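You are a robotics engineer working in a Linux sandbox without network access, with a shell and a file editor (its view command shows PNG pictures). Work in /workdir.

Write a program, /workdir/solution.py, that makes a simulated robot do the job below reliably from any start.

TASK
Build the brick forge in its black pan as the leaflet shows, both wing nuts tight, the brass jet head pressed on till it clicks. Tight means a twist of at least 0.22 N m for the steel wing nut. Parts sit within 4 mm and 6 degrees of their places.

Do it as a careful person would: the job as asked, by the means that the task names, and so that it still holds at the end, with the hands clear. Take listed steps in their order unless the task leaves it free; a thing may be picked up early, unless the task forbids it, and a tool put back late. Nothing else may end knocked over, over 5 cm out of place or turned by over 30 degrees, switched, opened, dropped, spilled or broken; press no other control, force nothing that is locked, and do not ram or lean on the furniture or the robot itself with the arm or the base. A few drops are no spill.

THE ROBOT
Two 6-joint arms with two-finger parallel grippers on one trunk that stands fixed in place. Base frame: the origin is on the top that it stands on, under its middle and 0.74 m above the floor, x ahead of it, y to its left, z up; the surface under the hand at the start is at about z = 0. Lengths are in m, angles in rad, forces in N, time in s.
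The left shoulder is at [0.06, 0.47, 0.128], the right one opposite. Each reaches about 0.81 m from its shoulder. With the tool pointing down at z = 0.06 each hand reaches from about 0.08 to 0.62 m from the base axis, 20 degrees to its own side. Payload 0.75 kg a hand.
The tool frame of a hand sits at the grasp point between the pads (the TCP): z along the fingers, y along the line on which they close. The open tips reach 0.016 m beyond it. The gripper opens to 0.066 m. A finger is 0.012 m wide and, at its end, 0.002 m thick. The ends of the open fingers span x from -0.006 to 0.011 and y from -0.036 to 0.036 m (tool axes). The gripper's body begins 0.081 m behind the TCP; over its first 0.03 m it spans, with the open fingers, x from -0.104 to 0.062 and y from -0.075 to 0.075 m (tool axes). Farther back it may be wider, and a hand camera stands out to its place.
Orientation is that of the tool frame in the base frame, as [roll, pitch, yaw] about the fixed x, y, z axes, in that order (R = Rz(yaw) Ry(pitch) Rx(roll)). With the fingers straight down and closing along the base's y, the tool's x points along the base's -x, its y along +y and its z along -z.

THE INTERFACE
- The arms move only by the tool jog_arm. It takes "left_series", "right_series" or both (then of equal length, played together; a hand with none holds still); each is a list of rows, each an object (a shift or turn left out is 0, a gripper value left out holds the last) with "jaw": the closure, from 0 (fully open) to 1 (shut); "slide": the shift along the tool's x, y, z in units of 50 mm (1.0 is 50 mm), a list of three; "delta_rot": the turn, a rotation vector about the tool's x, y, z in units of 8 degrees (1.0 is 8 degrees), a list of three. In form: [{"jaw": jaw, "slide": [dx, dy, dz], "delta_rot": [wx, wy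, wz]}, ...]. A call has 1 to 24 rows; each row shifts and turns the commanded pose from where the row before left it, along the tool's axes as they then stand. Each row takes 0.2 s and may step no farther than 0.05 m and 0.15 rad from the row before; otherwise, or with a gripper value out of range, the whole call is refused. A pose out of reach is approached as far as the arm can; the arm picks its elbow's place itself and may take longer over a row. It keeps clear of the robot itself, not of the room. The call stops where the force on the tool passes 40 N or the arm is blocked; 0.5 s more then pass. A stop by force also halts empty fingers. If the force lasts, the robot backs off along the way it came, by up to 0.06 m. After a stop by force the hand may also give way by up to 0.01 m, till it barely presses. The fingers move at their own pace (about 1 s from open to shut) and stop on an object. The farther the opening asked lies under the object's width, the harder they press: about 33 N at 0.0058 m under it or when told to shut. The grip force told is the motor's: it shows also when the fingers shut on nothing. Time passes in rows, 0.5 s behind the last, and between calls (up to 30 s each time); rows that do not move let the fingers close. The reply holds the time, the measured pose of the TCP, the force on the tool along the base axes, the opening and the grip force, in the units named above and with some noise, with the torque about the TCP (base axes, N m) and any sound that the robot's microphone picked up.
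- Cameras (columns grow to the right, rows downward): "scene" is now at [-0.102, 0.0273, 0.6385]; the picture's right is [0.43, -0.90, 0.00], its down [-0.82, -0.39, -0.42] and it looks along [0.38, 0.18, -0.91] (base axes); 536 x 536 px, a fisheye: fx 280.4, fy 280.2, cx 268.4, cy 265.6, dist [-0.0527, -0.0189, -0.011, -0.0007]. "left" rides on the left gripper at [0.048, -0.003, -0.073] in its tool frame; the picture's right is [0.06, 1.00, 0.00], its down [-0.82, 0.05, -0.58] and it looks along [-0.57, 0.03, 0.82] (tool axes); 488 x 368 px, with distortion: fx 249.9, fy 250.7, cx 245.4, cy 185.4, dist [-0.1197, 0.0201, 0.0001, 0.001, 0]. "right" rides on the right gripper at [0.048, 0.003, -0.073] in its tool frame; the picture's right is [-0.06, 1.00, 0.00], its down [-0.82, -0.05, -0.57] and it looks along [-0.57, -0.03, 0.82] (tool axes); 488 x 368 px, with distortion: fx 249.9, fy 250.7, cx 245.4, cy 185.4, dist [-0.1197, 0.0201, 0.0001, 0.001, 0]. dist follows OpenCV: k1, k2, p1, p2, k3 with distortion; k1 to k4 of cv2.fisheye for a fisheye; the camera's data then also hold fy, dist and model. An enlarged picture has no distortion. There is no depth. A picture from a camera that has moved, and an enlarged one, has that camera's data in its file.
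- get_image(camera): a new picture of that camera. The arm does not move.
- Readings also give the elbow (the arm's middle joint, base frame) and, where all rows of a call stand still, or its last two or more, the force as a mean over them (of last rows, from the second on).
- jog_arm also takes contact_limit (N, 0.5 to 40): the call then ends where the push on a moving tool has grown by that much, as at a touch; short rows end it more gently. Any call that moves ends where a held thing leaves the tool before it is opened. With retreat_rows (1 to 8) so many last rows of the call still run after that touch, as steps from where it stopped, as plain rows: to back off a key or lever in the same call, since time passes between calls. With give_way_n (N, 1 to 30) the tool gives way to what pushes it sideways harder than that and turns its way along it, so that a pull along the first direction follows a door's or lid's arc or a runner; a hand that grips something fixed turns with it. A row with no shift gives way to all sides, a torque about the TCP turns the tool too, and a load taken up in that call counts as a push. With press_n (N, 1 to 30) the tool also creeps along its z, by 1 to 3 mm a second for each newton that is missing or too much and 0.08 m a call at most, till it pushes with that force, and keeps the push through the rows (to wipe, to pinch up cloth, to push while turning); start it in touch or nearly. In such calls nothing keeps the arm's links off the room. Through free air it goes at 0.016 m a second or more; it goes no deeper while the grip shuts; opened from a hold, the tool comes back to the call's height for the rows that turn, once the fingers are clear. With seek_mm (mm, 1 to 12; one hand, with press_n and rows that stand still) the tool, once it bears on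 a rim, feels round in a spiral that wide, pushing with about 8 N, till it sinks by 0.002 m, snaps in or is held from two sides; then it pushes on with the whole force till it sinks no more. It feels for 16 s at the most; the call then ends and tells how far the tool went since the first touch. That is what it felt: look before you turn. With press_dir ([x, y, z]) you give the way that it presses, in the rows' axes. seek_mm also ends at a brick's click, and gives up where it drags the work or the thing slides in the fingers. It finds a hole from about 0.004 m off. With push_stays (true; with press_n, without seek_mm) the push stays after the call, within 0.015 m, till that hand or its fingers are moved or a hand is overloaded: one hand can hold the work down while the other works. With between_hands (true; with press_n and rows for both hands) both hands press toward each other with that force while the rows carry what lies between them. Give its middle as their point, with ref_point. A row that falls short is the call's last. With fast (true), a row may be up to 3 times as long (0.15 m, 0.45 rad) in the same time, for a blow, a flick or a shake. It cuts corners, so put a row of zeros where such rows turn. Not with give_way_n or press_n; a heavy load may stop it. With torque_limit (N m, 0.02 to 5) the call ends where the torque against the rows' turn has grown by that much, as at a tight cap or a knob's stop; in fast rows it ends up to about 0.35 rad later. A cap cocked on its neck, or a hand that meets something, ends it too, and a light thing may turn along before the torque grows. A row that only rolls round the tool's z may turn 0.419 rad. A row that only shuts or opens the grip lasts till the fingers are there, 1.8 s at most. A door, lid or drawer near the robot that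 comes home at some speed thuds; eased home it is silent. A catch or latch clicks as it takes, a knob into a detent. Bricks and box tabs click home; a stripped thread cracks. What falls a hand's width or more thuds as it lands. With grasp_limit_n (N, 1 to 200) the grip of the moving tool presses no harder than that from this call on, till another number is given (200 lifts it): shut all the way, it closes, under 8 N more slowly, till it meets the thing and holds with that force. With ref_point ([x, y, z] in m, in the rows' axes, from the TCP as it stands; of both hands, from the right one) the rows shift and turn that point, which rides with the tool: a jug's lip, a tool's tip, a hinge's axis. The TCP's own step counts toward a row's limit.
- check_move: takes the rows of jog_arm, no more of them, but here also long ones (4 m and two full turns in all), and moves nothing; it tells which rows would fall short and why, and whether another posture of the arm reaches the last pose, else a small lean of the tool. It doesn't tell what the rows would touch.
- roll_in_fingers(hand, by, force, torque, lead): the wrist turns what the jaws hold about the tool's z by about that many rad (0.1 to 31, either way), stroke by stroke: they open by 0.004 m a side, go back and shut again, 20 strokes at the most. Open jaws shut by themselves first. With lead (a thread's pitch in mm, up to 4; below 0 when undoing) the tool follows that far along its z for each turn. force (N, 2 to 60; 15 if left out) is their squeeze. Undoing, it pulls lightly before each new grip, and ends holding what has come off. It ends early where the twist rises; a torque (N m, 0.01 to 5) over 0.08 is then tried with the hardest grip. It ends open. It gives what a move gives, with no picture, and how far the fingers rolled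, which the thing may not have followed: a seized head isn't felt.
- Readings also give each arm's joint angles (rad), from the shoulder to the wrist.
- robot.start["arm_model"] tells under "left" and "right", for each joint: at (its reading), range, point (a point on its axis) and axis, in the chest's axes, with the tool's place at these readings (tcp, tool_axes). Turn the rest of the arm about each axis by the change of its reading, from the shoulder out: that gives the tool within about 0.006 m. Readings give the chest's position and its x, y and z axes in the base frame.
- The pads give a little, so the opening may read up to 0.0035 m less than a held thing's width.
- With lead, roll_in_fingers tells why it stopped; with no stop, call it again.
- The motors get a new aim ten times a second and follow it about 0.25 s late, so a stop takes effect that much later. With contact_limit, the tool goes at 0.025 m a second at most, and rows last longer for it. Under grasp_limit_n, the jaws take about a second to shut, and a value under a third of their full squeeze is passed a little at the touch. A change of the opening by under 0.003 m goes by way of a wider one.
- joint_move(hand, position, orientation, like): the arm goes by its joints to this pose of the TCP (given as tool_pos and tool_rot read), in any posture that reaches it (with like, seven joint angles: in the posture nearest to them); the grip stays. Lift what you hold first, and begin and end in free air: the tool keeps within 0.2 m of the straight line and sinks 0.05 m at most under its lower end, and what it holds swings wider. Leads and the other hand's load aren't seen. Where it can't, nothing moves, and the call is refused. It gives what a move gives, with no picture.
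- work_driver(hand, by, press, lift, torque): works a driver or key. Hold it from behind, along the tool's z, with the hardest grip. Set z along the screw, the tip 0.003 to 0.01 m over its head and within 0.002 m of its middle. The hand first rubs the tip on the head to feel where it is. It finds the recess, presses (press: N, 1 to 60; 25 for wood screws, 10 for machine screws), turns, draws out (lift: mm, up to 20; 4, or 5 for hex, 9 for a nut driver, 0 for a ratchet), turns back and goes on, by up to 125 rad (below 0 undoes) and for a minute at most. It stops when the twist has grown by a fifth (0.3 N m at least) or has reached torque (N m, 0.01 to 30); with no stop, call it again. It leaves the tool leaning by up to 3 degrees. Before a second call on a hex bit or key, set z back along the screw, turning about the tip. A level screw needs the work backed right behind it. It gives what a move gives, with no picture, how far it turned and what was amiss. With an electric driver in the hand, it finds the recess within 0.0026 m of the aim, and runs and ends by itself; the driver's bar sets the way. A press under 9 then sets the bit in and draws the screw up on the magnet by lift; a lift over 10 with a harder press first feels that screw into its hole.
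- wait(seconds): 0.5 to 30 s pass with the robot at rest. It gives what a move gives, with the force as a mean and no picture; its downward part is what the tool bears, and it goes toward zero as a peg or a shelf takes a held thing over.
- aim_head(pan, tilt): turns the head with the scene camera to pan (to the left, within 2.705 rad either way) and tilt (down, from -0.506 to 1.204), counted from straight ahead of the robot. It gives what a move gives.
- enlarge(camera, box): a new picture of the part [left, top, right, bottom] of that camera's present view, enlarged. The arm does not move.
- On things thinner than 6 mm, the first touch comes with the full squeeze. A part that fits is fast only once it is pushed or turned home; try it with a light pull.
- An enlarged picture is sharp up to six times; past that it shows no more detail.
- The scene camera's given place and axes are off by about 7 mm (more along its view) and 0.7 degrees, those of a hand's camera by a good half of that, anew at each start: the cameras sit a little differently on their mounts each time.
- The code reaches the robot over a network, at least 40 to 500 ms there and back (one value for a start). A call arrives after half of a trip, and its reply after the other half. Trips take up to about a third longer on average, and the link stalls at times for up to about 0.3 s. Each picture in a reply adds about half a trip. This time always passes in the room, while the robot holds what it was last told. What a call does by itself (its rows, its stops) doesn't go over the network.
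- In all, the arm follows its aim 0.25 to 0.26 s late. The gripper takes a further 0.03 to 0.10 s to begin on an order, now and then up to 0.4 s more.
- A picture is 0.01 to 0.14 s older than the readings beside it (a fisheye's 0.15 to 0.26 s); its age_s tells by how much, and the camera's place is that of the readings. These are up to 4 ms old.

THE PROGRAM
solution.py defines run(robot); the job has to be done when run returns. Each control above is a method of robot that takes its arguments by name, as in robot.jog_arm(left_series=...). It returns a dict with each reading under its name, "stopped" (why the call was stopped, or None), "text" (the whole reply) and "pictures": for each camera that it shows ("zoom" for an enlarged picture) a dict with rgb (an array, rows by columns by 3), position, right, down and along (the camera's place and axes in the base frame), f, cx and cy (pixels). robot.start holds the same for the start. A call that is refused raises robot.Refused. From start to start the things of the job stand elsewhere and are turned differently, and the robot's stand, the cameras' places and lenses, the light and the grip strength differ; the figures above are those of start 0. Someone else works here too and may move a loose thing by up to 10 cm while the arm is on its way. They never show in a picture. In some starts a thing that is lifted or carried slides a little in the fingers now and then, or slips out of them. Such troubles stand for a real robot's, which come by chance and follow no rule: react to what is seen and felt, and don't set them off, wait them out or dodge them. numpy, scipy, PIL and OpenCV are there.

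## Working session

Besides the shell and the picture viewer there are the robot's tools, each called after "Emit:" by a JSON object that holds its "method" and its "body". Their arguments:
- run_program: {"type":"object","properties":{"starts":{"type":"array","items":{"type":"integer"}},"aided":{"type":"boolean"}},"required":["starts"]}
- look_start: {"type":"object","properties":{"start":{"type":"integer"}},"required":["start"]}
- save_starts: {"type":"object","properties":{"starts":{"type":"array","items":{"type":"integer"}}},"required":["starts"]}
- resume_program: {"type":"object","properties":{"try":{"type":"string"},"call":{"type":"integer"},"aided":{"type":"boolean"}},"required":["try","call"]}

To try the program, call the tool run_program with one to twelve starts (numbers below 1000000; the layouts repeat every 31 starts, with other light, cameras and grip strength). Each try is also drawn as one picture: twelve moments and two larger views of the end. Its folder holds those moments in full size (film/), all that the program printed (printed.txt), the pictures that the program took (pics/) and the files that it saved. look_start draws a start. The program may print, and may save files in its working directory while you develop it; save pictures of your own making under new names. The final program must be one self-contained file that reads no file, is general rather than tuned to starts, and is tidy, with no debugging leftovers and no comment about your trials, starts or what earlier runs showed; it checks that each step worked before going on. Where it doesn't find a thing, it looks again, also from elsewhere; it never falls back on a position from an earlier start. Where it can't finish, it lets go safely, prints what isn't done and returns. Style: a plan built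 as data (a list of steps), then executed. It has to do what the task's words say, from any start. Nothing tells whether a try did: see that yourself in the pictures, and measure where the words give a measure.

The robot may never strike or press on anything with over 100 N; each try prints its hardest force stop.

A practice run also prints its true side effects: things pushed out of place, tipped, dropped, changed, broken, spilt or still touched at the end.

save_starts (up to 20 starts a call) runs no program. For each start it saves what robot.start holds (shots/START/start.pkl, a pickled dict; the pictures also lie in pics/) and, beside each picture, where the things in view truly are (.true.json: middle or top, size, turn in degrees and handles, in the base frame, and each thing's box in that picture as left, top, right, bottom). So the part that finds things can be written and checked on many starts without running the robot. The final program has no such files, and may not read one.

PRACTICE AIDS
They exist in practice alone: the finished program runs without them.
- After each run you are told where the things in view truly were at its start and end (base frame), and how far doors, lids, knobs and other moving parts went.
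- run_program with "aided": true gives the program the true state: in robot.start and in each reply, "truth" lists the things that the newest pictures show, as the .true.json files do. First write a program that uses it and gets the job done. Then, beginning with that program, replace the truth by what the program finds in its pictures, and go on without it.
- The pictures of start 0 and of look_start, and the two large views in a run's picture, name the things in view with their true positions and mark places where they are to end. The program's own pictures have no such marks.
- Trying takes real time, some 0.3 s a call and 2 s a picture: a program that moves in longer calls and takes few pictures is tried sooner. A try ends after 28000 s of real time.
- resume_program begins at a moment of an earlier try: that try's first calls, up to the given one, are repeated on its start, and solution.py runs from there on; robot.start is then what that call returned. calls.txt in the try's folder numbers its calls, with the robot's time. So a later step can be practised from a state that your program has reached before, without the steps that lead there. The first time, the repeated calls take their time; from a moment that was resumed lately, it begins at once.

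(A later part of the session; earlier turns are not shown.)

```bash
cd /workdir; cat src/p2_see.py src/p3_arm.py
```

```text
# ---------------------------------------------------------------- fitting shapes to pictures

Edges = namedtuple('Edges', 'points pixels normals steps weights')
Fit = namedtuple('Fit', 'motion information pull share count')


class View:
    """An enlarged (pinhole) picture.  T is the camera's pose as now believed."""

    def __init__(self, camera, picture):
        self.camera, self.rgb = camera, np.asarray(picture['rgb'])
        self.f, self.centre = picture['f'], np.array([picture['cx'], picture['cy']])
        axes = np.array([picture['right'], picture['down'], picture['along']]).T
        self.T = self.told = pose(Rotation.from_matrix(axes).as_matrix(), picture['position'])
        self.size = np.array(self.rgb.shape[1::-1])

    def project(self, points):
        Q = apply(inv(self.T), points)
        return Q[..., :2] / np.maximum(Q[..., 2:], 1e-3) * self.f + self.centre

    def inside(self, pixels, margin=6):
        return ((pixels > margin) & (pixels < self.size - 1 - margin)).all(-1)

    def rays(self, pixels):
        return unit(np.c_[(pixels - self.centre) / self.f, np.ones(len(pixels))] @ self.T[:3, :3].T)

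    def cast(self, pixels, scene):
        """Depth, solid (its id) and expected colour features at these pixels."""
        rays, eye = self.rays(pixels), self.T[:3, 3]
        depth, owner = np.full(len(rays), np.inf), np.zeros(len(rays), np.int64)
        colour = np.tile(features(COLOURS['room']), (len(rays), 1))
        for T, solids in scene:
            origin, local = (eye - T[:3, 3]) @ T[:3, :3], rays @ T[:3, :3]
            for solid in solids:
                k, t, normals = solid.hit(origin, local)
                nearer = t < depth[k]
                k = k[nearer]
                depth[k], owner[k] = t[nearer], id(solid)
                colour[k] = solid.colour + np.outer(np.maximum(normals[nearer] @ T[2, :3], 0) - 1, (0.45, 0, 0))
        return depth, owner, colour

    def edges(self, T, solids, scene, count=220):
        """Points on the visible edges of a shape at T, with the colour step expected across each."""
        eye, rows = apply(inv(T), self.T[:3, 3]), []
        for solid in (solid for solid in solids if solid.weight):
            a, b, n1, n2 = solid.edges
            front1, front2, bend = ((eye - a) * n1).sum(1) > 0, ((eye - a) * n2).sum(1) > 0, (n1 * n2).sum(1)
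            outward = unit(np.cross(b - a, eye - a))
            outward *= np.sign(((n1 + n2) * outward).sum(1))[:, None]
            corner = (n1 + n2) / (1 + bend[:, None])
            inset = solid.rounding * (np.where((front1 ^ front2)[:, None], outward, unit(corner)) - corner)
            shown = (front1 ^ front2) | (front1 & front2 & (bend < 0.8) & solid.matt)
            rows.append((a[shown], b[shown], inset[shown], np.full(shown.sum(), solid.weight), np.full(shown.sum(), id(solid))))
        a, b, inset, weights, owners = map(np.concatenate, zip(*rows))
        lengths = np.linalg.norm(self.project(apply(T, a)) - self.project(apply(T, b)), axis=1).clip(1e-6, 900)
        ends = np.cumsum(lengths)
        marks = np.arange(1.0, ends[-1], np.clip(ends[-1] / count, 2.5, 9))
        k = np.searchsorted(ends, marks)
        points = b[k] + ((ends[k] - marks) / lengths[k])[:, None] * (a - b)[k]
        world = apply(T, points)
        pixels = self.project(world)
        keep = self.inside(pixels) & ((world - self.T[:3, 3]) @ self.T[:3, 2] > 0.02)
        k, points, world, pixels = k[keep], points[keep], world[keep], pixels[keep]
        normals = unit(self.project(apply(T, points + 1e-4 * unit(b - a)[k])) - pixels)[:, ::-1] * (1, -1)
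        probes = np.vstack([pixels, pixels - 2 * normals, pixels + 2 * normals])
        depth, owner, colour = (np.split(found, 3) for found in self.cast(probes, [(T, solids)] + scene))
        steps = colour[2] - colour[1]
        keep = ((depth[0] > np.linalg.norm(world - self.T[:3, 3], axis=1) - 5e-4) & np.isfinite(steps[:, 0])
                & ((owner[1] == owners[k]) | (owner[2] == owners[k])))
        weights = weights[k] * np.where(world[:, 2] < 0.001, 0.3, 1)
        points = (points + inset[k])[keep]
        return Edges(points, self.project(apply(T, points)), normals[keep], steps[keep], weights[keep])

    def jacobian(self, T, points, directions):
        """Pixels that points move along directions for a small motion of their body, in its own axes."""
        C = inv(self.T) @ T
        Q = apply(C, points)
        g = (np.c_[directions, -(directions * Q[:, :2]).sum(1) / Q[:, 2]] * (self.f / Q[:, 2:])) @ C[:3, :3]
        return np.c_[g, np.cross(points, g)]

    def match(self, edges, reach):
        """Offset along its normal and quality (0 to 1) of the picture's edge nearest to each model edge."""
        offsets = np.arange(-reach - 2, reach + 2.01, 0.5)
        line = edges.pixels[:, None] + offsets[:, None] * edges.normals[:, None]
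        along = (edges.normals[:, ::-1] * (-1, 1))[:, None]
        image = self.rgb.astype(np.float32)
        profile = np.mean([cv2.remap(image, (line + k * along).astype(np.float32), None, cv2.INTER_LINEAR,
                                     borderMode=cv2.BORDER_REPLICATE) for k in (-1.5, 0, 1.5)], 0)
        F, offsets, rows = features(profile), offsets[4:-4], np.arange(len(line))
        jumps = F[:, 8:] - F[:, :-8]
        signed = np.linalg.norm(edges.steps, axis=1) > 0.1
        score = np.where(signed[:, None], np.einsum('nkc,nc->nk', jumps, unit(edges.steps)), np.linalg.norm(jumps, axis=2))
        best = np.argmax(score * np.exp(-(offsets / reach) ** 2), 1)
        light = (profile / 255) ** 2
        slope = np.einsum('nkc,nc->nk', light[:, 6:-2] - light[:, 2:-6], unit(light[rows, best + 8] - light[rows, best]))
        near = np.abs(np.arange(len(offsets)) - best[:, None]) <= 4
        peak = np.argmax(np.where(near, slope, -np.inf), 1).clip(1, len(offsets) - 2)
        y0, y1, y2 = (slope[rows, peak + k] for k in (-1, 0, 1))
        sharp = (y1 >= y0) & (y1 >= y2)
        fine = np.where(sharp, 0.25 * (y0 - y2) / np.minimum(y0 - 2 * y1 + y2, -1e-9), 0)
        return offsets[peak] + fine, sharp * np.clip((score[rows, best] - 0.04) / 0.2, 0, 1) * np.where(signed, 1, 0.3)

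    def search(self, T, edges, prior):
        """The motion within the prior that lays the edges best on the picture, by a shrinking random search."""
        use = np.linalg.norm(edges.steps, axis=1) > 0.25
        points, pixels, normals, steps, weights = (field[use] for field in edges)
        if len(points) < 12:
            return np.zeros(6)
        root = np.linalg.cholesky(prior + 1e-14 * np.eye(6))
        J = np.stack([self.jacobian(T, points, np.tile(d, (len(points), 1))) @ root for d in np.eye(2)])
        blur = np.clip(np.sqrt(np.percentile((J ** 2).sum((0, 2)), 80)) / 4, 1.5, 8)
        expected = (steps / np.maximum((steps ** 2).sum(1, keepdims=True), 0.1)).astype(np.float32)
        random, mean, scale, F = np.random.default_rng(0), np.zeros(6), np.eye(6), features(self.rgb)
        for trials in (1200, 800, 400, 400, 300, 300, 200, 200):
            smooth = cv2.GaussianBlur(F, (0, 0), blur) * np.float32(0.31 * np.hypot(blur, 1))
            z = np.vstack([mean, mean + random.standard_normal((trials, 6)) @ scale.T])
            where = (pixels + np.einsum('dnk,tk->tnd', J, z)).astype(np.float32)
            seen = sum(normals[:, d] * np.einsum('tnc,nc->tn', cv2.remap(cv2.Sobel(smooth, -1, 1 - d, d), where, None,
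                                                                         cv2.INTER_LINEAR), expected) for d in (0, 1))
            score = np.clip(seen, -0.2, 1) @ weights / weights.sum() - 0.004 * (z ** 2).sum(1)
            elite = z[np.argsort(-score)[:24]]
            mean = elite[:8].mean(0)
            scale = np.linalg.cholesky((elite - mean).T @ (elite - mean) / 20 + 0.1 * scale @ scale.T + 1e-6 * np.eye(6))
            blur = max(1.5, 0.75 * blur)
        return root @ mean

    def fit(self, T, solids, scene, prior):
        """Fits a shape expected at T, give or take the prior.  None where too little of it shows."""
        edges = self.edges(T, solids, scene)
        if len(edges.points) < 14:
            return None
        J = self.jacobian(T, edges.points, edges.normals)
        doubt = np.sqrt(np.percentile(((J @ prior) * J).sum(1), 80))
        motion = self.search(T, edges, prior) if doubt > 2.5 else np.zeros(6)
        for reach, again in ((6, doubt > 2.5), (4, False), (3, True), (2.5, False)):
            here = T @ twist(motion)
            if again:
                edges = self.edges(here, solids, scene)
                if len(edges.points) < 14:
                    return None
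            edges = edges._replace(pixels=self.project(apply(here, edges.points)))
            offsets, quality = self.match(edges, reach)
            J = self.jacobian(here, edges.points, edges.normals)
            residual, target = offsets, offsets + J @ motion
            for _ in range(3):
                w = edges.weights * quality / (1 + (3.5 * residual / reach) ** 2) / 1.2 ** 2
                information, pull = J.T @ (w[:, None] * J), J.T @ (w * target)
                motion = prior @ np.linalg.solve(np.eye(6) + information @ prior, pull)
                residual = target - J @ motion
        telling = edges.weights * np.clip(np.linalg.norm(edges.steps, axis=1) / 0.6, 0.05, 1)
        share = telling @ (quality / (1 + (residual / 1.5) ** 4)) / telling.sum()
        return Fit(motion, information, pull, share, telling.sum())


# ---------------------------------------------------------------- arms

UPPER_ARM, FOREARM, HAND = np.array([0.06, 0, 0.3]), 0.3, 0.2
LIMITS = np.array([[-3.0, -1.7, 0.45, -2.9, 0.25, -2.98], [3.0, 1.15, 3.0, 2.9, 2.14, 2.98]])
JOINT_AXES = np.array([Z, Y, Y, Z, Y, Z])
LINKS = np.array([0 * Z, UPPER_ARM, 0 * Z, FOREARM * Z, 0 * Z, HAND * Z])
OPEN = 0.066


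def forward(side, q):
    """Frames of the six joints and of the tool for joint angles q (one set or a stack)."""
    frames, T = [], pose(p=SHOULDERS[side])
    for axis, link, angle in zip(JOINT_AXES, LINKS, np.moveaxis(q, -1, 0)):
        frames.append(T @ turn(axis, angle))
        T = frames[-1] @ pose(p=link)
    return frames + [T]


def backward(side, T):
    """Joint angles for tool poses; out of reach, the elbow comes out straight and so beyond LIMITS."""
    wrist = T[..., :3, 3] - HAND * T[..., :3, 2] - SHOULDERS[side]
    waist = np.arctan2(wrist[..., 1], wrist[..., 0])
    d, upper = np.linalg.norm(wrist, axis=-1), np.linalg.norm(UPPER_ARM)
    slope = np.arccos(wrist[..., 2] / d)
    shoulder = slope - np.arccos(np.clip((upper ** 2 + d ** 2 - FOREARM ** 2) / (2 * upper * d), -1, 1))
    forearm = slope + np.arccos(np.clip((FOREARM ** 2 + d ** 2 - upper ** 2) / (2 * FOREARM * d), -1, 1))
    shoulder = shoulder - np.arctan2(UPPER_ARM[0], UPPER_ARM[2])
    R = (inv(turn(Z, waist) @ turn(Y, forearm)) @ T)[..., :3, :3]
    return np.stack([waist, shoulder, forearm - shoulder, np.arctan2(R[..., 1, 2], R[..., 0, 2]),
                     np.arccos(np.clip(R[..., 2, 2], -1, 1)), np.arctan2(R[..., 2, 1], -R[..., 2, 0])], -1)


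def screws(frames, about):
    """Shift of the point about, and turn, for a unit turn of each joint (one column each)."""
    axes = np.array([frame[:3, :3] @ axis for frame, axis in zip(frames, JOINT_AXES)])
    return np.vstack([np.cross(axes, about - np.array(frames)[:6, :3, 3]).T, axes.T])


def gravity(side, q, load):
    """Torque of the weight about each joint (N m)."""
    f = forward(side, q)
    p = [frame[..., :3, 3] for frame in f]
    masses = ((1, 0.8, 0.35 * p[1] + 0.65 * p[2]), (2, 0.75, (p[2] + p[4]) / 2), (4, 0.75, 0.55 * p[4] + 0.45 * p[6]), (5, load, p[6]))
    return np.stack([sum((np.cross(at - p[j], -9.81 * mass * Z) * (f[j][..., :3, :3] @ JOINT_AXES[j])).sum(-1)
                         for link, mass, at in masses if link >= j) for j in range(6)], -1)


class Arm:
    """Moves one arm by its joints, making up for their sag and for the dead band of their friction."""

    SAG = np.array([0, -0.15, -0.13, -0.5, -0.5, 0]) * DEG          # per N m
    BAND = np.array([0.15, 0.05, 0.05, 0.06, 0.17, 0.12]) * DEG
    BAND_PER_LOAD = np.array([0, 0.095, 0.07, 0, 0, 0]) * DEG       # per N m
    GRAIN = np.array([4, 4, 6, 12, 10, 18]) * 1e-4                  # smaller errors are lost in the readings
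    TRUST = np.array([8, 8, 8, 0.7, 0.7, 0.7])                      # in the tool's readings against the joints'
    SENSE = dict(left=np.array([-1, 1, 1, -1, 1, -1]), right=np.ones(6))

    def __init__(self, robot, side):
        self.robot, self.side, self.load, self.jaw = robot, side, 0.0, 0.0
        self.read(robot.start)
        self.command, self.way, self.bias, self.synced = self.q.copy(), np.zeros(6), np.zeros(6), True

    def read(self, reply):
        def get(name):
            return np.array(reply[f'{self.side}_{name}'])

        q = get('joint angles')[[0, 1, 3, 4, 5, 6]] * self.SENSE[self.side]
        frames, told = forward(self.side, q), Rotation.from_euler('xyz', get('tool_rot')).as_matrix()
        miss = np.r_[get('tool_pos') - frames[-1][:3, 3], rotvec(told @ frames[-1][:3, :3].T)]
        J = screws(frames, get('tool_pos')) * self.TRUST[:, None]
        self.q = q + np.linalg.solve(J.T @ J + np.eye(6), J.T @ (self.TRUST * miss))
        self.opening, self.force, self.torque = float(get('opening')), get('contact_force'), get('torque')
        self.reply = reply

    def rest(self, seconds=0.5):
        self.read(self.robot.wait(seconds=seconds))

    def lag(self, q, way):
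        """How far the command has to lie beyond q for joints that move the given way."""
        torque = gravity(self.side, q, self.load)
        return self.SAG * torque + way * (self.BAND + self.BAND_PER_LOAD * np.abs(torque))

    def send(self, commands, **options):
        """Plays joint commands as rows, 0.2 s each.  Returns why the call stopped early, or None."""
        rows = []
        for command in commands:
            ends = forward(self.side, np.array([self.command, command]))[-1]
            step = untwist(inv(ends[0]) @ ends[1])
            pieces = int(max(np.linalg.norm(step[:3]) / 0.044, np.linalg.norm(step[3:]) / 0.135)) + 1
            qs = np.linspace(self.command, command, pieces + 1)
            Ts = forward(self.side, qs)[-1]
            rows += [(q, untwist(step)) for q, step in zip(qs[1:], inv(Ts[:-1]) @ Ts[1:])]
            self.command = command
        for first in range(0, len(rows), 24):
            series = [dict(slide=(step[:3] / 0.05).tolist(), delta_rot=(step[3:] / (8 * DEG)).tolist())
                      for _, step in rows[first:first + 24]]
            stopped = self.jog(series, **options)
            if stopped:
                return stopped
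        return None

    def jog(self, series, **options):
        """One call.  After a stop, the robot's command can only be guessed."""
        self.read(self.robot.jog_arm(**{f'{self.side}_series': series}, **options))
        stopped = self.reply['stopped'] or ('short of reach' if 'out of reach' in self.reply['text'] else None)
        if stopped:
            self.command, self.way, self.bias, self.synced = self.q + self.lag(self.q, 0), np.zeros(6), np.zeros(6), False
        return stopped

    def sync(self):
        """Makes the guessed command the robot's own.  The hand has to be in free air."""
        if not self.synced:
            self.command, self.bias, self.synced = self.q + self.lag(self.q, self.way), np.zeros(6), True
            T = forward(self.side, self.command)[-1]
            self.read(self.robot.joint_move(hand=self.side, position=T[:3, 3].tolist(),
                                            orientation=Rotation.from_matrix(T[:3, :3]).as_euler('xyz').tolist(),
                                            like=list(self.reply[f'{self.side}_joint angles'])))

    def roll(self, angle, step=0.4, **options):
        """Turns the last joint alone; above zero it tightens."""
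        rows = int(abs(angle) / step) + 1
        self.command = self.command + np.r_[np.zeros(5), angle]
        return self.jog([dict(delta_rot=[0, 0, float(angle / rows / (8 * DEG))])] * rows, **options)

    def follow(self, qs, free=True, **options):
        """Leads the joints through qs.  In free air, what they then fall short by corrects the next move."""
        start, aim, aims, ways = self.q, self.q, [], []
        for q in qs:
            moves = np.abs(q - aim) > self.GRAIN
            self.way, aim = np.where(moves, np.sign(q - aim), self.way), np.where(moves, q, aim)
            aims.append(aim)
            ways.append(self.way)
        lags = self.lag(np.array(aims), np.array(ways))
        stopped = self.send(aims + lags + self.bias, **options)
        if free and not stopped:
            self.bias += (0.9 if np.abs(aim - start).max() > 0.15 else 0.55) * (aim - self.q)
        return stopped

    def grip(self, opening, **options):
        self.jaw = float(np.clip(1 - opening / OPEN, 0, 1))
        self.jog([dict(jaw=self.jaw)], **options)
```

```bash
cd /workdir; cat src/p4_world.py src/p5_route.py
```

```text
# ---------------------------------------------------------------- what is believed about the world

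PARTS = {'pan': 'pan', 'tile': 'tile', 'back wall': 'back', 'first wall': 'wall', 'second wall': 'wall', 'roof': 'roof',
         'first nut': 'nut', 'second nut': 'nut', 'tube': 'tube', 'jet': 'jet', 'door': 'door',
         'leaflet': 'leaflet', 'holder': 'holder'}
DRIFT = spread(1.0, 0.15)       # of a hand, beyond what its joint offsets and flex explain
FIT_FLOOR = spread(0.2, 0.12)   # error that all edges of one fit have in common


def view_pose(picture):
    return View(None, picture).told


class World:
    """Kalman filter with six numbers for each part, camera and kind of arm error."""

    def __init__(self, robot):
        self.robot = robot
        self.arms = {side: Arm(robot, side) for side in SHOULDERS}
        self.mounts = {side: inv(forward(side, arm.q)[-1]) @ view_pose(robot.start['pictures'][side])
                       for side, arm in self.arms.items()}
        priors = {'scene': spread(np.array([7, 7, 12]), 0.7), **{name: spread(1, 1) for name in PARTS}}
        for side in self.arms:
            priors.update({(side, 'offset'): np.eye(6) * (1.3 * DEG) ** 2, (side, 'flex'): np.eye(6) * (0.12 * DEG) ** 2,
                           (side, 'base'): spread(0.6, 0.01), (side, 'drift'): DRIFT, side: spread(3.5, 0.4)})
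        self.slot = {key: slice(6 * i, 6 * i + 6) for i, key in enumerate(priors)}
        self.x, self.P = np.zeros(6 * len(priors)), np.zeros((6 * len(priors),) * 2)
        for key, prior in priors.items():
            self.P[self.slot[key], self.slot[key]] = prior
        self.poses, self.holder = {}, {}    # a held part's pose is kept in its tool's frame
        self.settled = {side: forward(side, arm.q)[-1] for side, arm in self.arms.items()}
        self.head = None

    def value(self, *key):
        return self.x[self.slot[key if len(key) > 1 else key[0]]]

    def own(self, key, block):
        J = np.zeros((6, len(self.x)))
        J[:, self.slot[key]] = block
        return J

    def age(self, side):
        """Lets the hand's drift fade and its doubt grow with the way that the hand has gone."""
        now, k = forward(side, self.arms[side].q)[-1], self.slot[side, 'drift']
        step = untwist(inv(self.settled[side]) @ now)
        keep = np.exp(-np.linalg.norm(step[:3]) / 0.4 - np.linalg.norm(step[3:]) / 4)
        self.x[k] *= keep
        self.P[k] *= keep
        self.P[:, k] *= keep
        self.P[k, k] += (1 - keep ** 2) * DRIFT
        self.settled[side] = now

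    def links(self, side):
        arm = self.arms[side]
        torque = gravity(side, arm.q, arm.load)
        return forward(side, arm.q + self.value(side, 'offset') + self.value(side, 'flex') * torque), torque

    def tool_frame(self, side):
        """The tool's true pose, and how the filter's numbers move it."""
        self.age(side)
        (*joints, T), torque = self.links(side)
        drift = self.value(side, 'drift') + self.value(side, 'base')
        T = pose(rot(drift[3:]) @ T[:3, :3], T[:3, 3] + drift[:3])
        S = screws(joints, 0 * Z)
        return T, (self.own((side, 'offset'), S) + self.own((side, 'flex'), S * torque)
                   + sum(self.own((side, kind), adjoint(pose(p=T[:3, 3]))) for kind in ('drift', 'base')))

    def frame(self, key):
        """Pose and Jacobian of a part or a camera."""
        if key == 'scene':
            side, local = None, self.head @ twist(self.value(key))
        elif key in self.arms:
            side, local = key, self.mounts[key] @ twist(self.value(key))
        else:
            side, local = self.holder.get(key), self.poses[key]
        parent, J = self.tool_frame(side) if side else (np.eye(4), 0)
        return parent @ local, J + self.own(key, adjoint(parent @ local))

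    def at(self, name):
        return self.frame(name)[0]

    def tool(self, side):
        return self.tool_frame(side)[0]

    def joints(self, side, T):
        """The joint readings at which the tool truly stands at T."""
        drift = self.value(side, 'drift') + self.value(side, 'base')
        q = backward(side, pose(rot(-drift[3:]) @ T[..., :3, :3], T[..., :3, 3] - drift[:3]))
        return q - self.value(side, 'offset') - self.value(side, 'flex') * gravity(side, q, self.arms[side].load)

    def update(self, H, information, pull):
        PH = self.P @ H.T
        gain = PH @ np.linalg.inv(np.eye(len(H)) + information @ H @ PH)
        self.x += gain @ pull
        self.P -= gain @ information @ PH.T
        self.P = (self.P + self.P.T) / 2
        for name in self.poses:
            self.poses[name] = self.poses[name] @ twist(self.value(name))
            self.x[self.slot[name]] = 0

    def loosen(self, key, covariance):
        self.P[self.slot[key], self.slot[key]] += covariance

    def put(self, name, T, covariance):
        """Starts afresh on where a part is."""
        k = self.slot[name]
        self.poses[name], self.P[k], self.P[:, k] = T, 0, 0
        self.holder.pop(name, None)
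        self.loosen(name, covariance)

    def hand_over(self, name, side):
        """The part rides with this hand from now on, or with none."""
        T = self.at(name)
        tool, J = self.tool_frame(side or self.holder.pop(name))
        F = np.eye(len(self.x))
        F[self.slot[name]] += (-1 if side else 1) * adjoint(inv(T)) @ J
        self.P = F @ self.P @ F.T
        self.poses[name] = inv(tool) @ T if side else T
        if side:
            self.holder[name] = side

    def constrain(self, name, goal, covariance, base=None):
        """Tells the filter that a part is at goal, in the frame of the part base if one is given."""
        (T, J), (B, JB) = self.frame(name), self.frame(base) if base else (np.eye(4), 0)
        information = np.linalg.inv(covariance)
        self.update(adjoint(inv(T)) @ (J - JB), information, information @ untwist(inv(T) @ B @ goal))

    def hand_solids(self, side, camera=None):
        T, half = self.tool(side), self.arms[side].opening / 2
        return [(T @ shift(y=s * half), FINGERS[s]) for s in FINGERS] + [(T, PALM + (LENS if camera != side else []))]

    def arm_solids(self, side, camera=None):
        links = self.links(side)[0]
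        return self.hand_solids(side, camera) + [(links[1] @ turn(Y, 0.2), LINK), (links[2], LINK)]

    def part_solids(self, but=()):
        return [(self.at(name), SHAPES[PARTS[name]]) for name in self.poses if name not in but]

    def scene(self, camera, but=()):
        return ([(np.eye(4), TABLE + TRUNK)] + self.part_solids(but)
                + [group for side in self.arms for group in self.arm_solids(side, camera)])

    def picture(self, camera, frame):
        view = View(camera, self.robot.enlarge(camera=camera, box=[int(round(v)) for v in frame])['pictures']['zoom'])
        if camera == 'scene':
            self.head = view.told
        view.T = self.at(camera)
        return view

    def measure(self, view, name, need=0.5):
        """Fits a part in a view and learns from it.  Returns the Fit, or None where the part is hidden."""
        (view.T, JC), (T, J) = self.frame(view.camera), self.frame(name)
        H = adjoint(inv(T)) @ (J - JC)
        fit = view.fit(T, SHAPES[PARTS[name]], self.scene(view.camera, [name]), H @ self.P @ H.T + FIT_FLOOR)
        if fit and fit.share >= need:
            self.learn(H, fit)
        return fit

    def learn(self, H, fit):
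        damping = np.linalg.inv(np.eye(6) + fit.information @ FIT_FLOOR)
        self.update(H, damping @ fit.information, damping @ fit.pull)


# ---------------------------------------------------------------- clearance and routes

DOWN = turn(Y, np.pi)


def tool_pose(p, yaw=0.0, lean=0.0):
    """Fingers down and closing across the heading yaw; a lean above zero points them along that heading."""
    return pose(p=p) @ turn(Z, yaw) @ turn(Y, -lean) @ DOWN


def within_reach(side, Ts):
    q = backward(side, Ts)
    return ((q > LIMITS[0]) & (q < LIMITS[1])).all(-1)


def line(A, B, step=0.02, swing=0.1):
    """Poses from A (left out) straight to B."""
    shift_by, turn_by = B[:3, 3] - A[:3, 3], rotvec(B[:3, :3] @ A[:3, :3].T)
    count = int(max(np.linalg.norm(shift_by) / step, np.linalg.norm(turn_by) / swing)) + 1
    u = np.arange(1, count + 1)[:, None] / count
    return pose(rot(u * turn_by) @ A[:3, :3], A[:3, 3] + u * shift_by)


def clearance(Ts, points, obstacles, horizon=0.03):
    """For each pose, the least gap between the points carried with it and the obstacles."""
    cloud = apply(Ts, points).reshape(-1, 3)
    gaps = np.full(len(cloud), horizon)
    for T, solids in obstacles:
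        local = apply(inv(T), cloud)
        low = np.min([solid.middle - solid.half for solid in solids], 0) - horizon
        high = np.max([solid.middle + solid.half for solid in solids], 0) + horizon
        k = np.flatnonzero(((local > low) & (local < high)).all(1))
        for solid in solids if len(k) else ():
            gaps[k] = np.minimum(gaps[k], solid.gap(local[k]))
    return gaps.reshape(len(Ts), -1).min(1)


class Terrain:
    """Height of what stands on the table, widened by a margin."""

    CELL, CORNER, CELLS = 0.003, np.array([-0.3, -0.81]), (400, 540)

    def __init__(self, obstacles, margin):
        heights = np.zeros(self.CELLS, np.float32)
        for T, solids in obstacles:
            for solid in solids:
                cells = self.cells(apply(T, solid.edges[:2].reshape(-1, 3)))
                i, j = np.mgrid[tuple(slice(a, b + 1) for a, b in zip(cells.min(0), cells.max(0)))].reshape(2, -1)
                planes = solid.planes @ inv(T)
                upward = np.where(np.abs(planes[:, 2]) < 1e-6, 1e-6, planes[:, 2])
                levels = (0.002 - (np.c_[i, j] * self.CELL + self.CORNER) @ planes[:, :2].T - planes[:, 3]) / upward
                top, bottom = levels[:, upward > 0].min(1), levels[:, upward < 0].max(1)
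                heights[i, j] = np.maximum(heights[i, j], np.where(top > bottom, top - 0.002, 0))
        width = 2 * round(margin / self.CELL) + 1
        self.heights = cv2.dilate(heights, cv2.getStructuringElement(cv2.MORPH_ELLIPSE, (width, width)))

    def cells(self, points):
        return np.rint((points[..., :2] - self.CORNER) / self.CELL).astype(int).clip(0, np.array(self.CELLS) - 1)

    def headroom(self, Ts, points):
        """For each pose, how far the points carried with it could sink before they touch."""
        cloud = apply(Ts, points)
        cells = self.cells(cloud)
        return (cloud[..., 2] - self.heights[cells[..., 0], cells[..., 1]]).min(-1)


def to_polar(side, T):
    """The wrist's bearing, distance and height from the shoulder; the tool's yaw from that bearing, its lean and roll."""
    x, y, z = T[:3, 3] - HAND * T[:3, 2] - SHOULDERS[side]
    yaw, pitch, roll = Rotation.from_matrix((T @ DOWN)[:3, :3]).as_euler('ZYX')
    return np.array([np.arctan2(y, x), np.hypot(x, y), z, wrap(yaw - np.arctan2(y, x)), pitch, roll])


def from_polar(side, v):
    bearing, distance, z, yaw, pitch, roll = v.T
    wrist = SHOULDERS[side] + np.c_[distance * np.cos(bearing), distance * np.sin(bearing), z]
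    return pose(Rotation.from_euler('ZYX', np.c_[yaw + bearing, pitch, roll]).as_matrix(), wrist) @ DOWN @ shift(z=HAND)


def route(side, A, B, points, terrain, margin, cruise=0.0, detours=60):
    """Three legs of tool poses (up, across, down) that lead the points from A to B over the terrain, or None.

    The way across is the cheapest of the direct one and some detours, where height costs extra.
    It keeps the points at least at the height cruise where the arm can reach that high.
    """
    a, b = to_polar(side, A), to_polar(side, B)
    scale, random, best = np.array([0.45, 1, 0, 0.12, 0.25, 0.25]), np.random.default_rng(0), (np.inf, None)
    for attempt in range(detours + 1):
        share = np.sort(random.uniform(0.1, 0.9, (attempt and 1 + attempt % 2, 1)), 0)
        vias = a + share * (b - a)
        vias[:, :2] += random.normal(0, (0.15, 0.07), (len(vias), 2))
        vias[:, 3] += random.normal(0, 0.3, len(vias)) * (b[3] - a[3])
        corners = [a, *vias, b]
        v = np.vstack([a] + [np.linspace(p, q, int(np.linalg.norm((q - p) * scale) / 0.012) + 2)[1:]
                             for p, q in zip(corners, corners[1:])])
        if len(v) > best[0] or v[:, 1].min() < 0.12:
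            continue
        v[:, 2] = 0
        Ts = from_polar(side, v)
        ground = -apply(Ts, points)[..., 2].min(1)
        ceiling = np.sqrt(np.maximum(0.597 ** 2 - v[:, 1] ** 2, 0))
        need = np.maximum(margin - terrain.headroom(Ts, points), np.minimum(ground + cruise, ceiling))
        need[[0, -1]] = np.maximum(need[[0, -1]], (a[2], b[2]))
        steps = np.arange(len(v))
        v[:, 2] = (need - 0.012 * np.maximum(np.abs(steps[:, None] - steps) - 1, 0)).max(1)
        hull = np.minimum(np.maximum.accumulate(v[:, 2]), np.maximum.accumulate(v[::-1, 2])[::-1])
        v[:, 2] = np.maximum(need, np.minimum(hull, ceiling))
        Ts = from_polar(side, v)
        cost = len(v) + (0 if cruise else np.sum(v[:, 2] - ground) / 0.05)
        if cost < best[0] and within_reach(side, Ts).all() and np.abs(np.diff(backward(side, Ts), axis=0)).max() < 1:
            best = cost, [line(A, Ts[0]), Ts[1:], line(Ts[-1], B)]
    return best[1]
```

```bash
cd /workdir; cat src/p7_job.py
```

```text
# ---------------------------------------------------------------- looking, moving, picking

# width between the pads, height of the TCP over the part's foot, shifts along the part, mass, turns that leave it the same
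Kind = namedtuple('Kind', 'width grip_z shifts mass symmetry')
KINDS = dict(tile=Kind(0.052, 0.026, (0,), 0.2, 2), back=Kind(0.032, 0.075, (0,), 0.25, 2),
             wall=Kind(0.032, 0.075, (0, -0.008, -0.016), 0.3, 2), door=Kind(0.032, 0.060, (0,), 0.1, 2),
             roof=Kind(0.0284, 0.048, (0,), 0.45, 2), nut=Kind(2 * HUB_R, 0.0195, (0,), 0.03, 2),
             tube=Kind(0.021, 0.097, (0,), 0.1, 12), jet=Kind(0.03, 0.024, (0,), 0.1, 12))

# A part of this kind goes to the pose place in the frame of the part base.  It comes by way of lead @ place,
# and would first meet a rim at the height touch over its place.  The hand may lean by the angles leans.
Step = namedtuple('Step', 'title action kind base place lead touch leans',
                  defaults=(np.array([0, 10, 20, 27, 34, 41, -15, -27, -34]) * DEG,))
# One way to do a step: the part, the hand, the tool's pose in the part's frame, and the place with the part's turn.
Task = namedtuple('Task', 'cost name side tool base place lead touch')

HOVER = 0.06
PARKED = {side: tool_pose(p + (0.22, 0.04 * np.sign(p[1]), 0.19), np.sign(p[1]) * 0.18) for side, p in SHOULDERS.items()}
ON_TABLE = spread(np.array([3, 3, 0.2]), np.array([0.1, 0.1, 2]))
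SLIDE = spread(np.array([4, 0.2, 4]), np.array([0.7, 5, 1.0]))


class Job:
    def __init__(self, robot):
        self.robot, self.world = robot, World(robot)
        self.arms, self.lens = self.world.arms, robot.start['pictures']['scene']
        self.placed = ['pan']

    # ---- looking

    def scene_view(self, points, least=90):
        """An enlarged picture of the scene camera that holds these points."""
        lens, Q = self.lens, apply(inv(self.world.at('scene')), points)
        angle = np.arctan2(np.hypot(Q[:, 0], Q[:, 1]), Q[:, 2])
        radius = lens['f'] * angle * np.polyval(np.r_[lens['dist'][::-1], 1], angle ** 2)
        pixels = unit(Q[:, :2]) * radius[:, None] + (lens['cx'], lens['cy'])
        middle, half = (pixels.max(0) + pixels.min(0)) / 2, max(np.ptp(pixels, axis=0).max() + 12, least) / 2
        return self.world.picture('scene', np.r_[middle - half, middle + half])

    def hand_view(self, side):
        return self.world.picture(side, (0, 0, 488, 368))

    def outline(self, name):
        return apply(self.world.at(name), np.vstack([solid.edges[0] for solid in SHAPES[PARTS[name]]]))

    def study(self, view, names):
        """Measures the named parts in a view; returns the fits of those that show."""
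        fits = {name: self.world.measure(view, name) for name in names}
        return {name: fit for name, fit in fits.items() if fit}

    def look(self, side, name, also=()):
        """Looks at a part with this hand's camera and the scene camera.  Tells whether it is where expected."""
        fixed = [other for other in self.placed if other != name]
        fits = [self.study(self.hand_view(side), fixed + [name]).get(name)]
        view = self.scene_view(np.vstack([self.outline(n) for n in (name, *also)]))
        fits.append(self.study(view, fixed + [name]).get(name))
        fits = [fit for fit in fits if fit]
        return bool(fits) and sum(fit.count * (fit.share - 0.5) for fit in fits) > 0

    def calibrate(self, side):
        """Learns the errors of an arm and its camera from looks at the pan."""
        centre = self.world.at('pan')[:3, 3]
        bearing = np.arctan2(*(centre - SHOULDERS[side])[1::-1])
        for swing, lean in ((-70, 0), (0, 15), (70, 0)):
            yaw = bearing + swing * DEG
            p = centre - rot(bearing * Z) @ X * 0.09 - rot(yaw * Z) @ X * 0.07 + 0.2 * Z
            self.travel(side, tool_pose(p, yaw, lean * DEG), margin=0.04)
            self.study(self.hand_view(side), self.placed)

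    # ---- moving

    def obstacles(self, side, but=()):
        other = next(key for key in self.arms if key != side)
        return [(np.eye(4), TRUNK)] + self.world.part_solids(but) + self.world.hand_solids(other)

    def held(self, side):
        return [name for name, holder in self.world.holder.items() if holder == side]

    def carried_points(self, side):
        return np.vstack([finger_points(self.arms[side].opening), PALM_SKIN]
                         + [apply(self.world.poses[name], SKINS[PARTS[name]]) for name in self.held(side)])

    def follow(self, side, Ts, **options):
        stopped = self.arms[side].follow(self.world.joints(side, Ts), **options)
        if stopped:
            raise Trouble(f'the {side} arm was {stopped}')

    def travel(self, side, goal, margin=0.015):
        """Takes the hand, and what it holds, over and around everything to the tool pose goal."""
        self.arms[side].sync()
        held, start = self.held(side), self.world.tool(side)
        for room in (margin, margin / 2):
            terrain = Terrain(self.obstacles(side, held), room)
            legs = route(side, start, goal, self.carried_points(side), terrain, room, 0 if held else 0.15)
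            if legs:
                break
        else:
            raise Trouble(f'no way for the {side} hand')
        for leg in legs:
            if np.abs(leg[-1] - self.world.tool(side)).max() > 0.004 or len(leg) > 2:
                self.follow(side, leg)

    def park(self, side):
        if np.linalg.norm(self.world.tool(side)[:3, 3] - PARKED[side][:3, 3]) > 0.06:
            self.travel(side, PARKED[side], margin=0.03)

    def foot(self, side):
        """Points in the tool's frame that matter most when the hand goes down: the held part's foot, or the fingertips."""
        for name in self.held(side):
            x, y, _ = SHAPES[PARTS[name]][0].half
            return apply(self.world.poses[name], [(a * x, b * y, 0) for a in (-0.8, 0.8) for b in (-0.8, 0.8)])
        return np.array([(x, y, 0.01) for x in (-0.02, 0.02) for y in (-0.02, 0.02)])

    def miss(self, side, goal):
        """How far the foot is from its place at the tool pose goal; height counts less."""
        foot = self.foot(side)
        return np.linalg.norm((apply(goal, foot) - apply(self.world.tool(side), foot)) * (1, 1, 0.3), axis=1).max()

    def nudge(self, side, goal, free=True):
        """A short move of the foot toward goal with the least travel of the joints, sparing the sticky shoulder."""
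        arm, T, frames = self.arms[side], self.world.tool(side), self.world.links(side)[0]
        here, there = apply(T, self.foot(side)), apply(goal, self.foot(side))
        weights = np.r_[np.tile((0.5, 0.5, 0.3), 4), np.full(3, 0.06)]
        A = weights[:, None] * np.vstack([screws(frames, p)[:3] for p in here] + [screws(frames, 0 * Z)[3:]])
        b = weights * np.r_[(there - here).ravel(), rotvec(goal[:3, :3] @ T[:3, :3].T)]
        damping = np.full(6, 0.02 ** 2)
        change = np.linalg.solve(A.T @ A + np.diag(damping), A.T @ b)
        if -0.3 * DEG < change[1] * arm.way[1] < 0:
            damping[1] = 1e3
            change = np.linalg.solve(A.T @ A + np.diag(damping), A.T @ b)
        rows = int(np.abs(there - here).max() / 0.003) + 1
        stopped = arm.follow(np.linspace(arm.q, arm.q + change, rows + 1)[1:], free)
        if stopped:
            raise Trouble(f'the {side} arm was {stopped}')

    def bring(self, side, goal, tolerance, tries=8):
        """Moves the tool straight to goal and corrects it until the foot is there."""
        if np.abs(goal - self.world.tool(side)).max() > 0.012:
            self.follow(side, line(self.world.tool(side), goal, 0.01))
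        for _ in range(tries):
            if self.miss(side, goal) < tolerance:
                return
            self.nudge(side, goal)

    # ---- choosing a grasp

    def grasps(self, step):
        """Tool poses in the part's frame, and their costs."""
        spec = KINDS[step.kind]
        yaws = np.arange(0, 360, 30 if step.kind in ('roof', 'tube', 'jet') else 180) * DEG
        options = list(itertools.product(yaws, step.leans, spec.shifts))
        return (np.array([turn(Z, yaw) @ tool_pose((dx * np.sign(lean), 0, spec.grip_z), 0, lean) for yaw, lean, dx in options]),
                np.array([abs(lean) + (lean < 0) * 0.5 - 15 * dx for _, lean, dx in options]))

    def rate(self, side, Ts, opening, obstacles):
        """Cost of standing at each tool pose: it grows near obstacles and limits, and is infinite at them."""
        q, cost = backward(side, Ts), np.full(len(Ts), np.inf)
        k = np.flatnonzero(within_reach(side, Ts))
        if len(k):
            gap = np.minimum(clearance(Ts[k], finger_points(opening), obstacles),
                             clearance(Ts[k], PALM_SKIN, obstacles) - 0.006)
            cost[k] = (np.where(gap < 0.001, np.inf, np.maximum(0.01 - gap, 0) * 150)
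                       + np.maximum(0.75 - q[k, 2], 0) * 3 + np.maximum(np.abs(q[k, 5]) - 2.5, 0))
        return cost

    def choose(self, step, name, source):
        """The best Task that takes the part from the pose source to the step's place, or None."""
        spec, base, tasks = KINDS[step.kind], self.world.at(step.base), []
        tools, costs = self.grasps(step)
        obstacles = [(np.eye(4), TRUNK)] + self.world.part_solids([name])
        for side in self.arms:
            taking = costs + np.max([self.rate(side, source @ tools @ shift(z=-back), min(spec.width + 0.02, OPEN), obstacles)
                                     for back in (0, HOVER)], 0)
            k = np.flatnonzero(np.isfinite(taking))
            for i in range(spec.symmetry if len(k) else 0):
                place = step.place @ turn(Z, 2 * np.pi * i / spec.symmetry)
                stops = base @ place @ tools[k], base @ step.lead @ place @ tools[k]
                total = taking[k] + np.max([self.rate(side, Ts, spec.width + 0.008, obstacles)
                                            for Ts in (*stops, stops[0] @ shift(z=-0.04))], 0)
                tasks += [Task(cost, name, side, tools[j], step.base, place, step.lead, step.touch)
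                          for cost, j in zip(total, k) if np.isfinite(cost)]
        terrain = Terrain(obstacles, 0.009) if tasks else None
        for task in sorted(tasks, key=lambda task: task.cost)[:12]:
            points = np.vstack([finger_points(spec.width), PALM_SKIN, apply(inv(task.tool), SKINS[step.kind])])
            if route(task.side, source @ task.tool, base @ task.lead @ task.place @ task.tool, points, terrain, 0.009):
                return task
        return None

    # ---- picking and setting down

    def pick(self, task):
        world, name, side = self.world, task.name, task.side
        arm, spec = self.arms[side], KINDS[PARTS[name]]
        for other in self.arms:
            if other != side:
                self.park(other)
        arm.grip(min(spec.width + 0.02, OPEN))
        self.travel(side, world.at(name) @ task.tool @ shift(z=-HOVER))
        if not self.look(side, name):
            raise Trouble(f'the {name} is not where it was')
        for back, tolerance in ((0.045, 0.002), (0.015, 0.0015), (0, 0.001)):
            self.bring(side, world.at(name) @ task.tool @ shift(z=-back), tolerance)
        self.close_on(task)
        self.follow(side, line(world.tool(side), shift(z=0.015) @ world.tool(side), 0.005))
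        self.check_hold(task)

    def close_on(self, task):
        arm, spec = self.arms[task.side], KINDS[PARTS[task.name]]
        arm.grip(0)
        arm.rest()
        if not -0.005 < arm.opening - spec.width < 0.003:
            raise Trouble(f'the fingers did not close on the {task.name}')
        self.world.hand_over(task.name, task.side)
        self.world.loosen(task.name, spread(1.2, 1.0))
        arm.load = spec.mass

    def check_hold(self, task, also=()):
        """Measures anew how the part sits between the pads."""
        name, A = task.name, adjoint(inv(self.world.poses[task.name]))
        self.world.loosen(name, A @ SLIDE @ A.T)
        if self.arms[task.side].opening < KINDS[PARTS[name]].width - 0.006 or not self.look(task.side, name, also):
            raise Trouble(f'the {name} is not in the hand')

    def tool_for(self, task, by=np.eye(4)):
        """The tool pose that has the held part at its place, moved by a motion in the frame of its base."""
        return self.world.at(task.base) @ by @ task.place @ inv(self.world.poses[task.name])

    def offset(self, task):
        """The shift of the part's middle from its place, and the turn, in the axes of the place."""
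        middle = shift(*SHAPES[PARTS[task.name]][0].middle)
        error = untwist(inv(self.world.at(task.base) @ task.place @ middle) @ self.world.at(task.name) @ middle)
        return error[:3], error[3:]

    def carry(self, task):
        self.travel(task.side, self.tool_for(task, task.lead))
        self.check_hold(task, ['pan'])

    def lower(self, task, press=0.002):
        """Lines the held part up over its place and lets it down until it bears."""
        side = task.side
        self.bring(side, self.tool_for(task, task.lead), 0.002)
        self.bring(side, self.tool_for(task, shift(z=task.touch + 0.01)), 0.001)
        self.look(side, task.name, ['pan'])
        self.bring(side, self.tool_for(task, shift(z=task.touch + 0.004)), 0.0006)
        self.follow(side, line(self.world.tool(side), self.tool_for(task, shift(z=-press)), 0.003), free=False)

    def let_go(self, task, opening):
        self.arms[task.side].grip(opening)
        self.arms[task.side].load = 0
        self.world.hand_over(task.name, None)

    def release(self, task, back=0.05):
        world, side = self.world, task.side
        self.let_go(task, KINDS[PARTS[task.name]].width + 0.008)
        self.arms[side].rest()
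        world.loosen(task.name, spread(2, 2))
        self.follow(side, line(world.tool(side), world.tool(side) @ shift(z=-back), 0.008))
```

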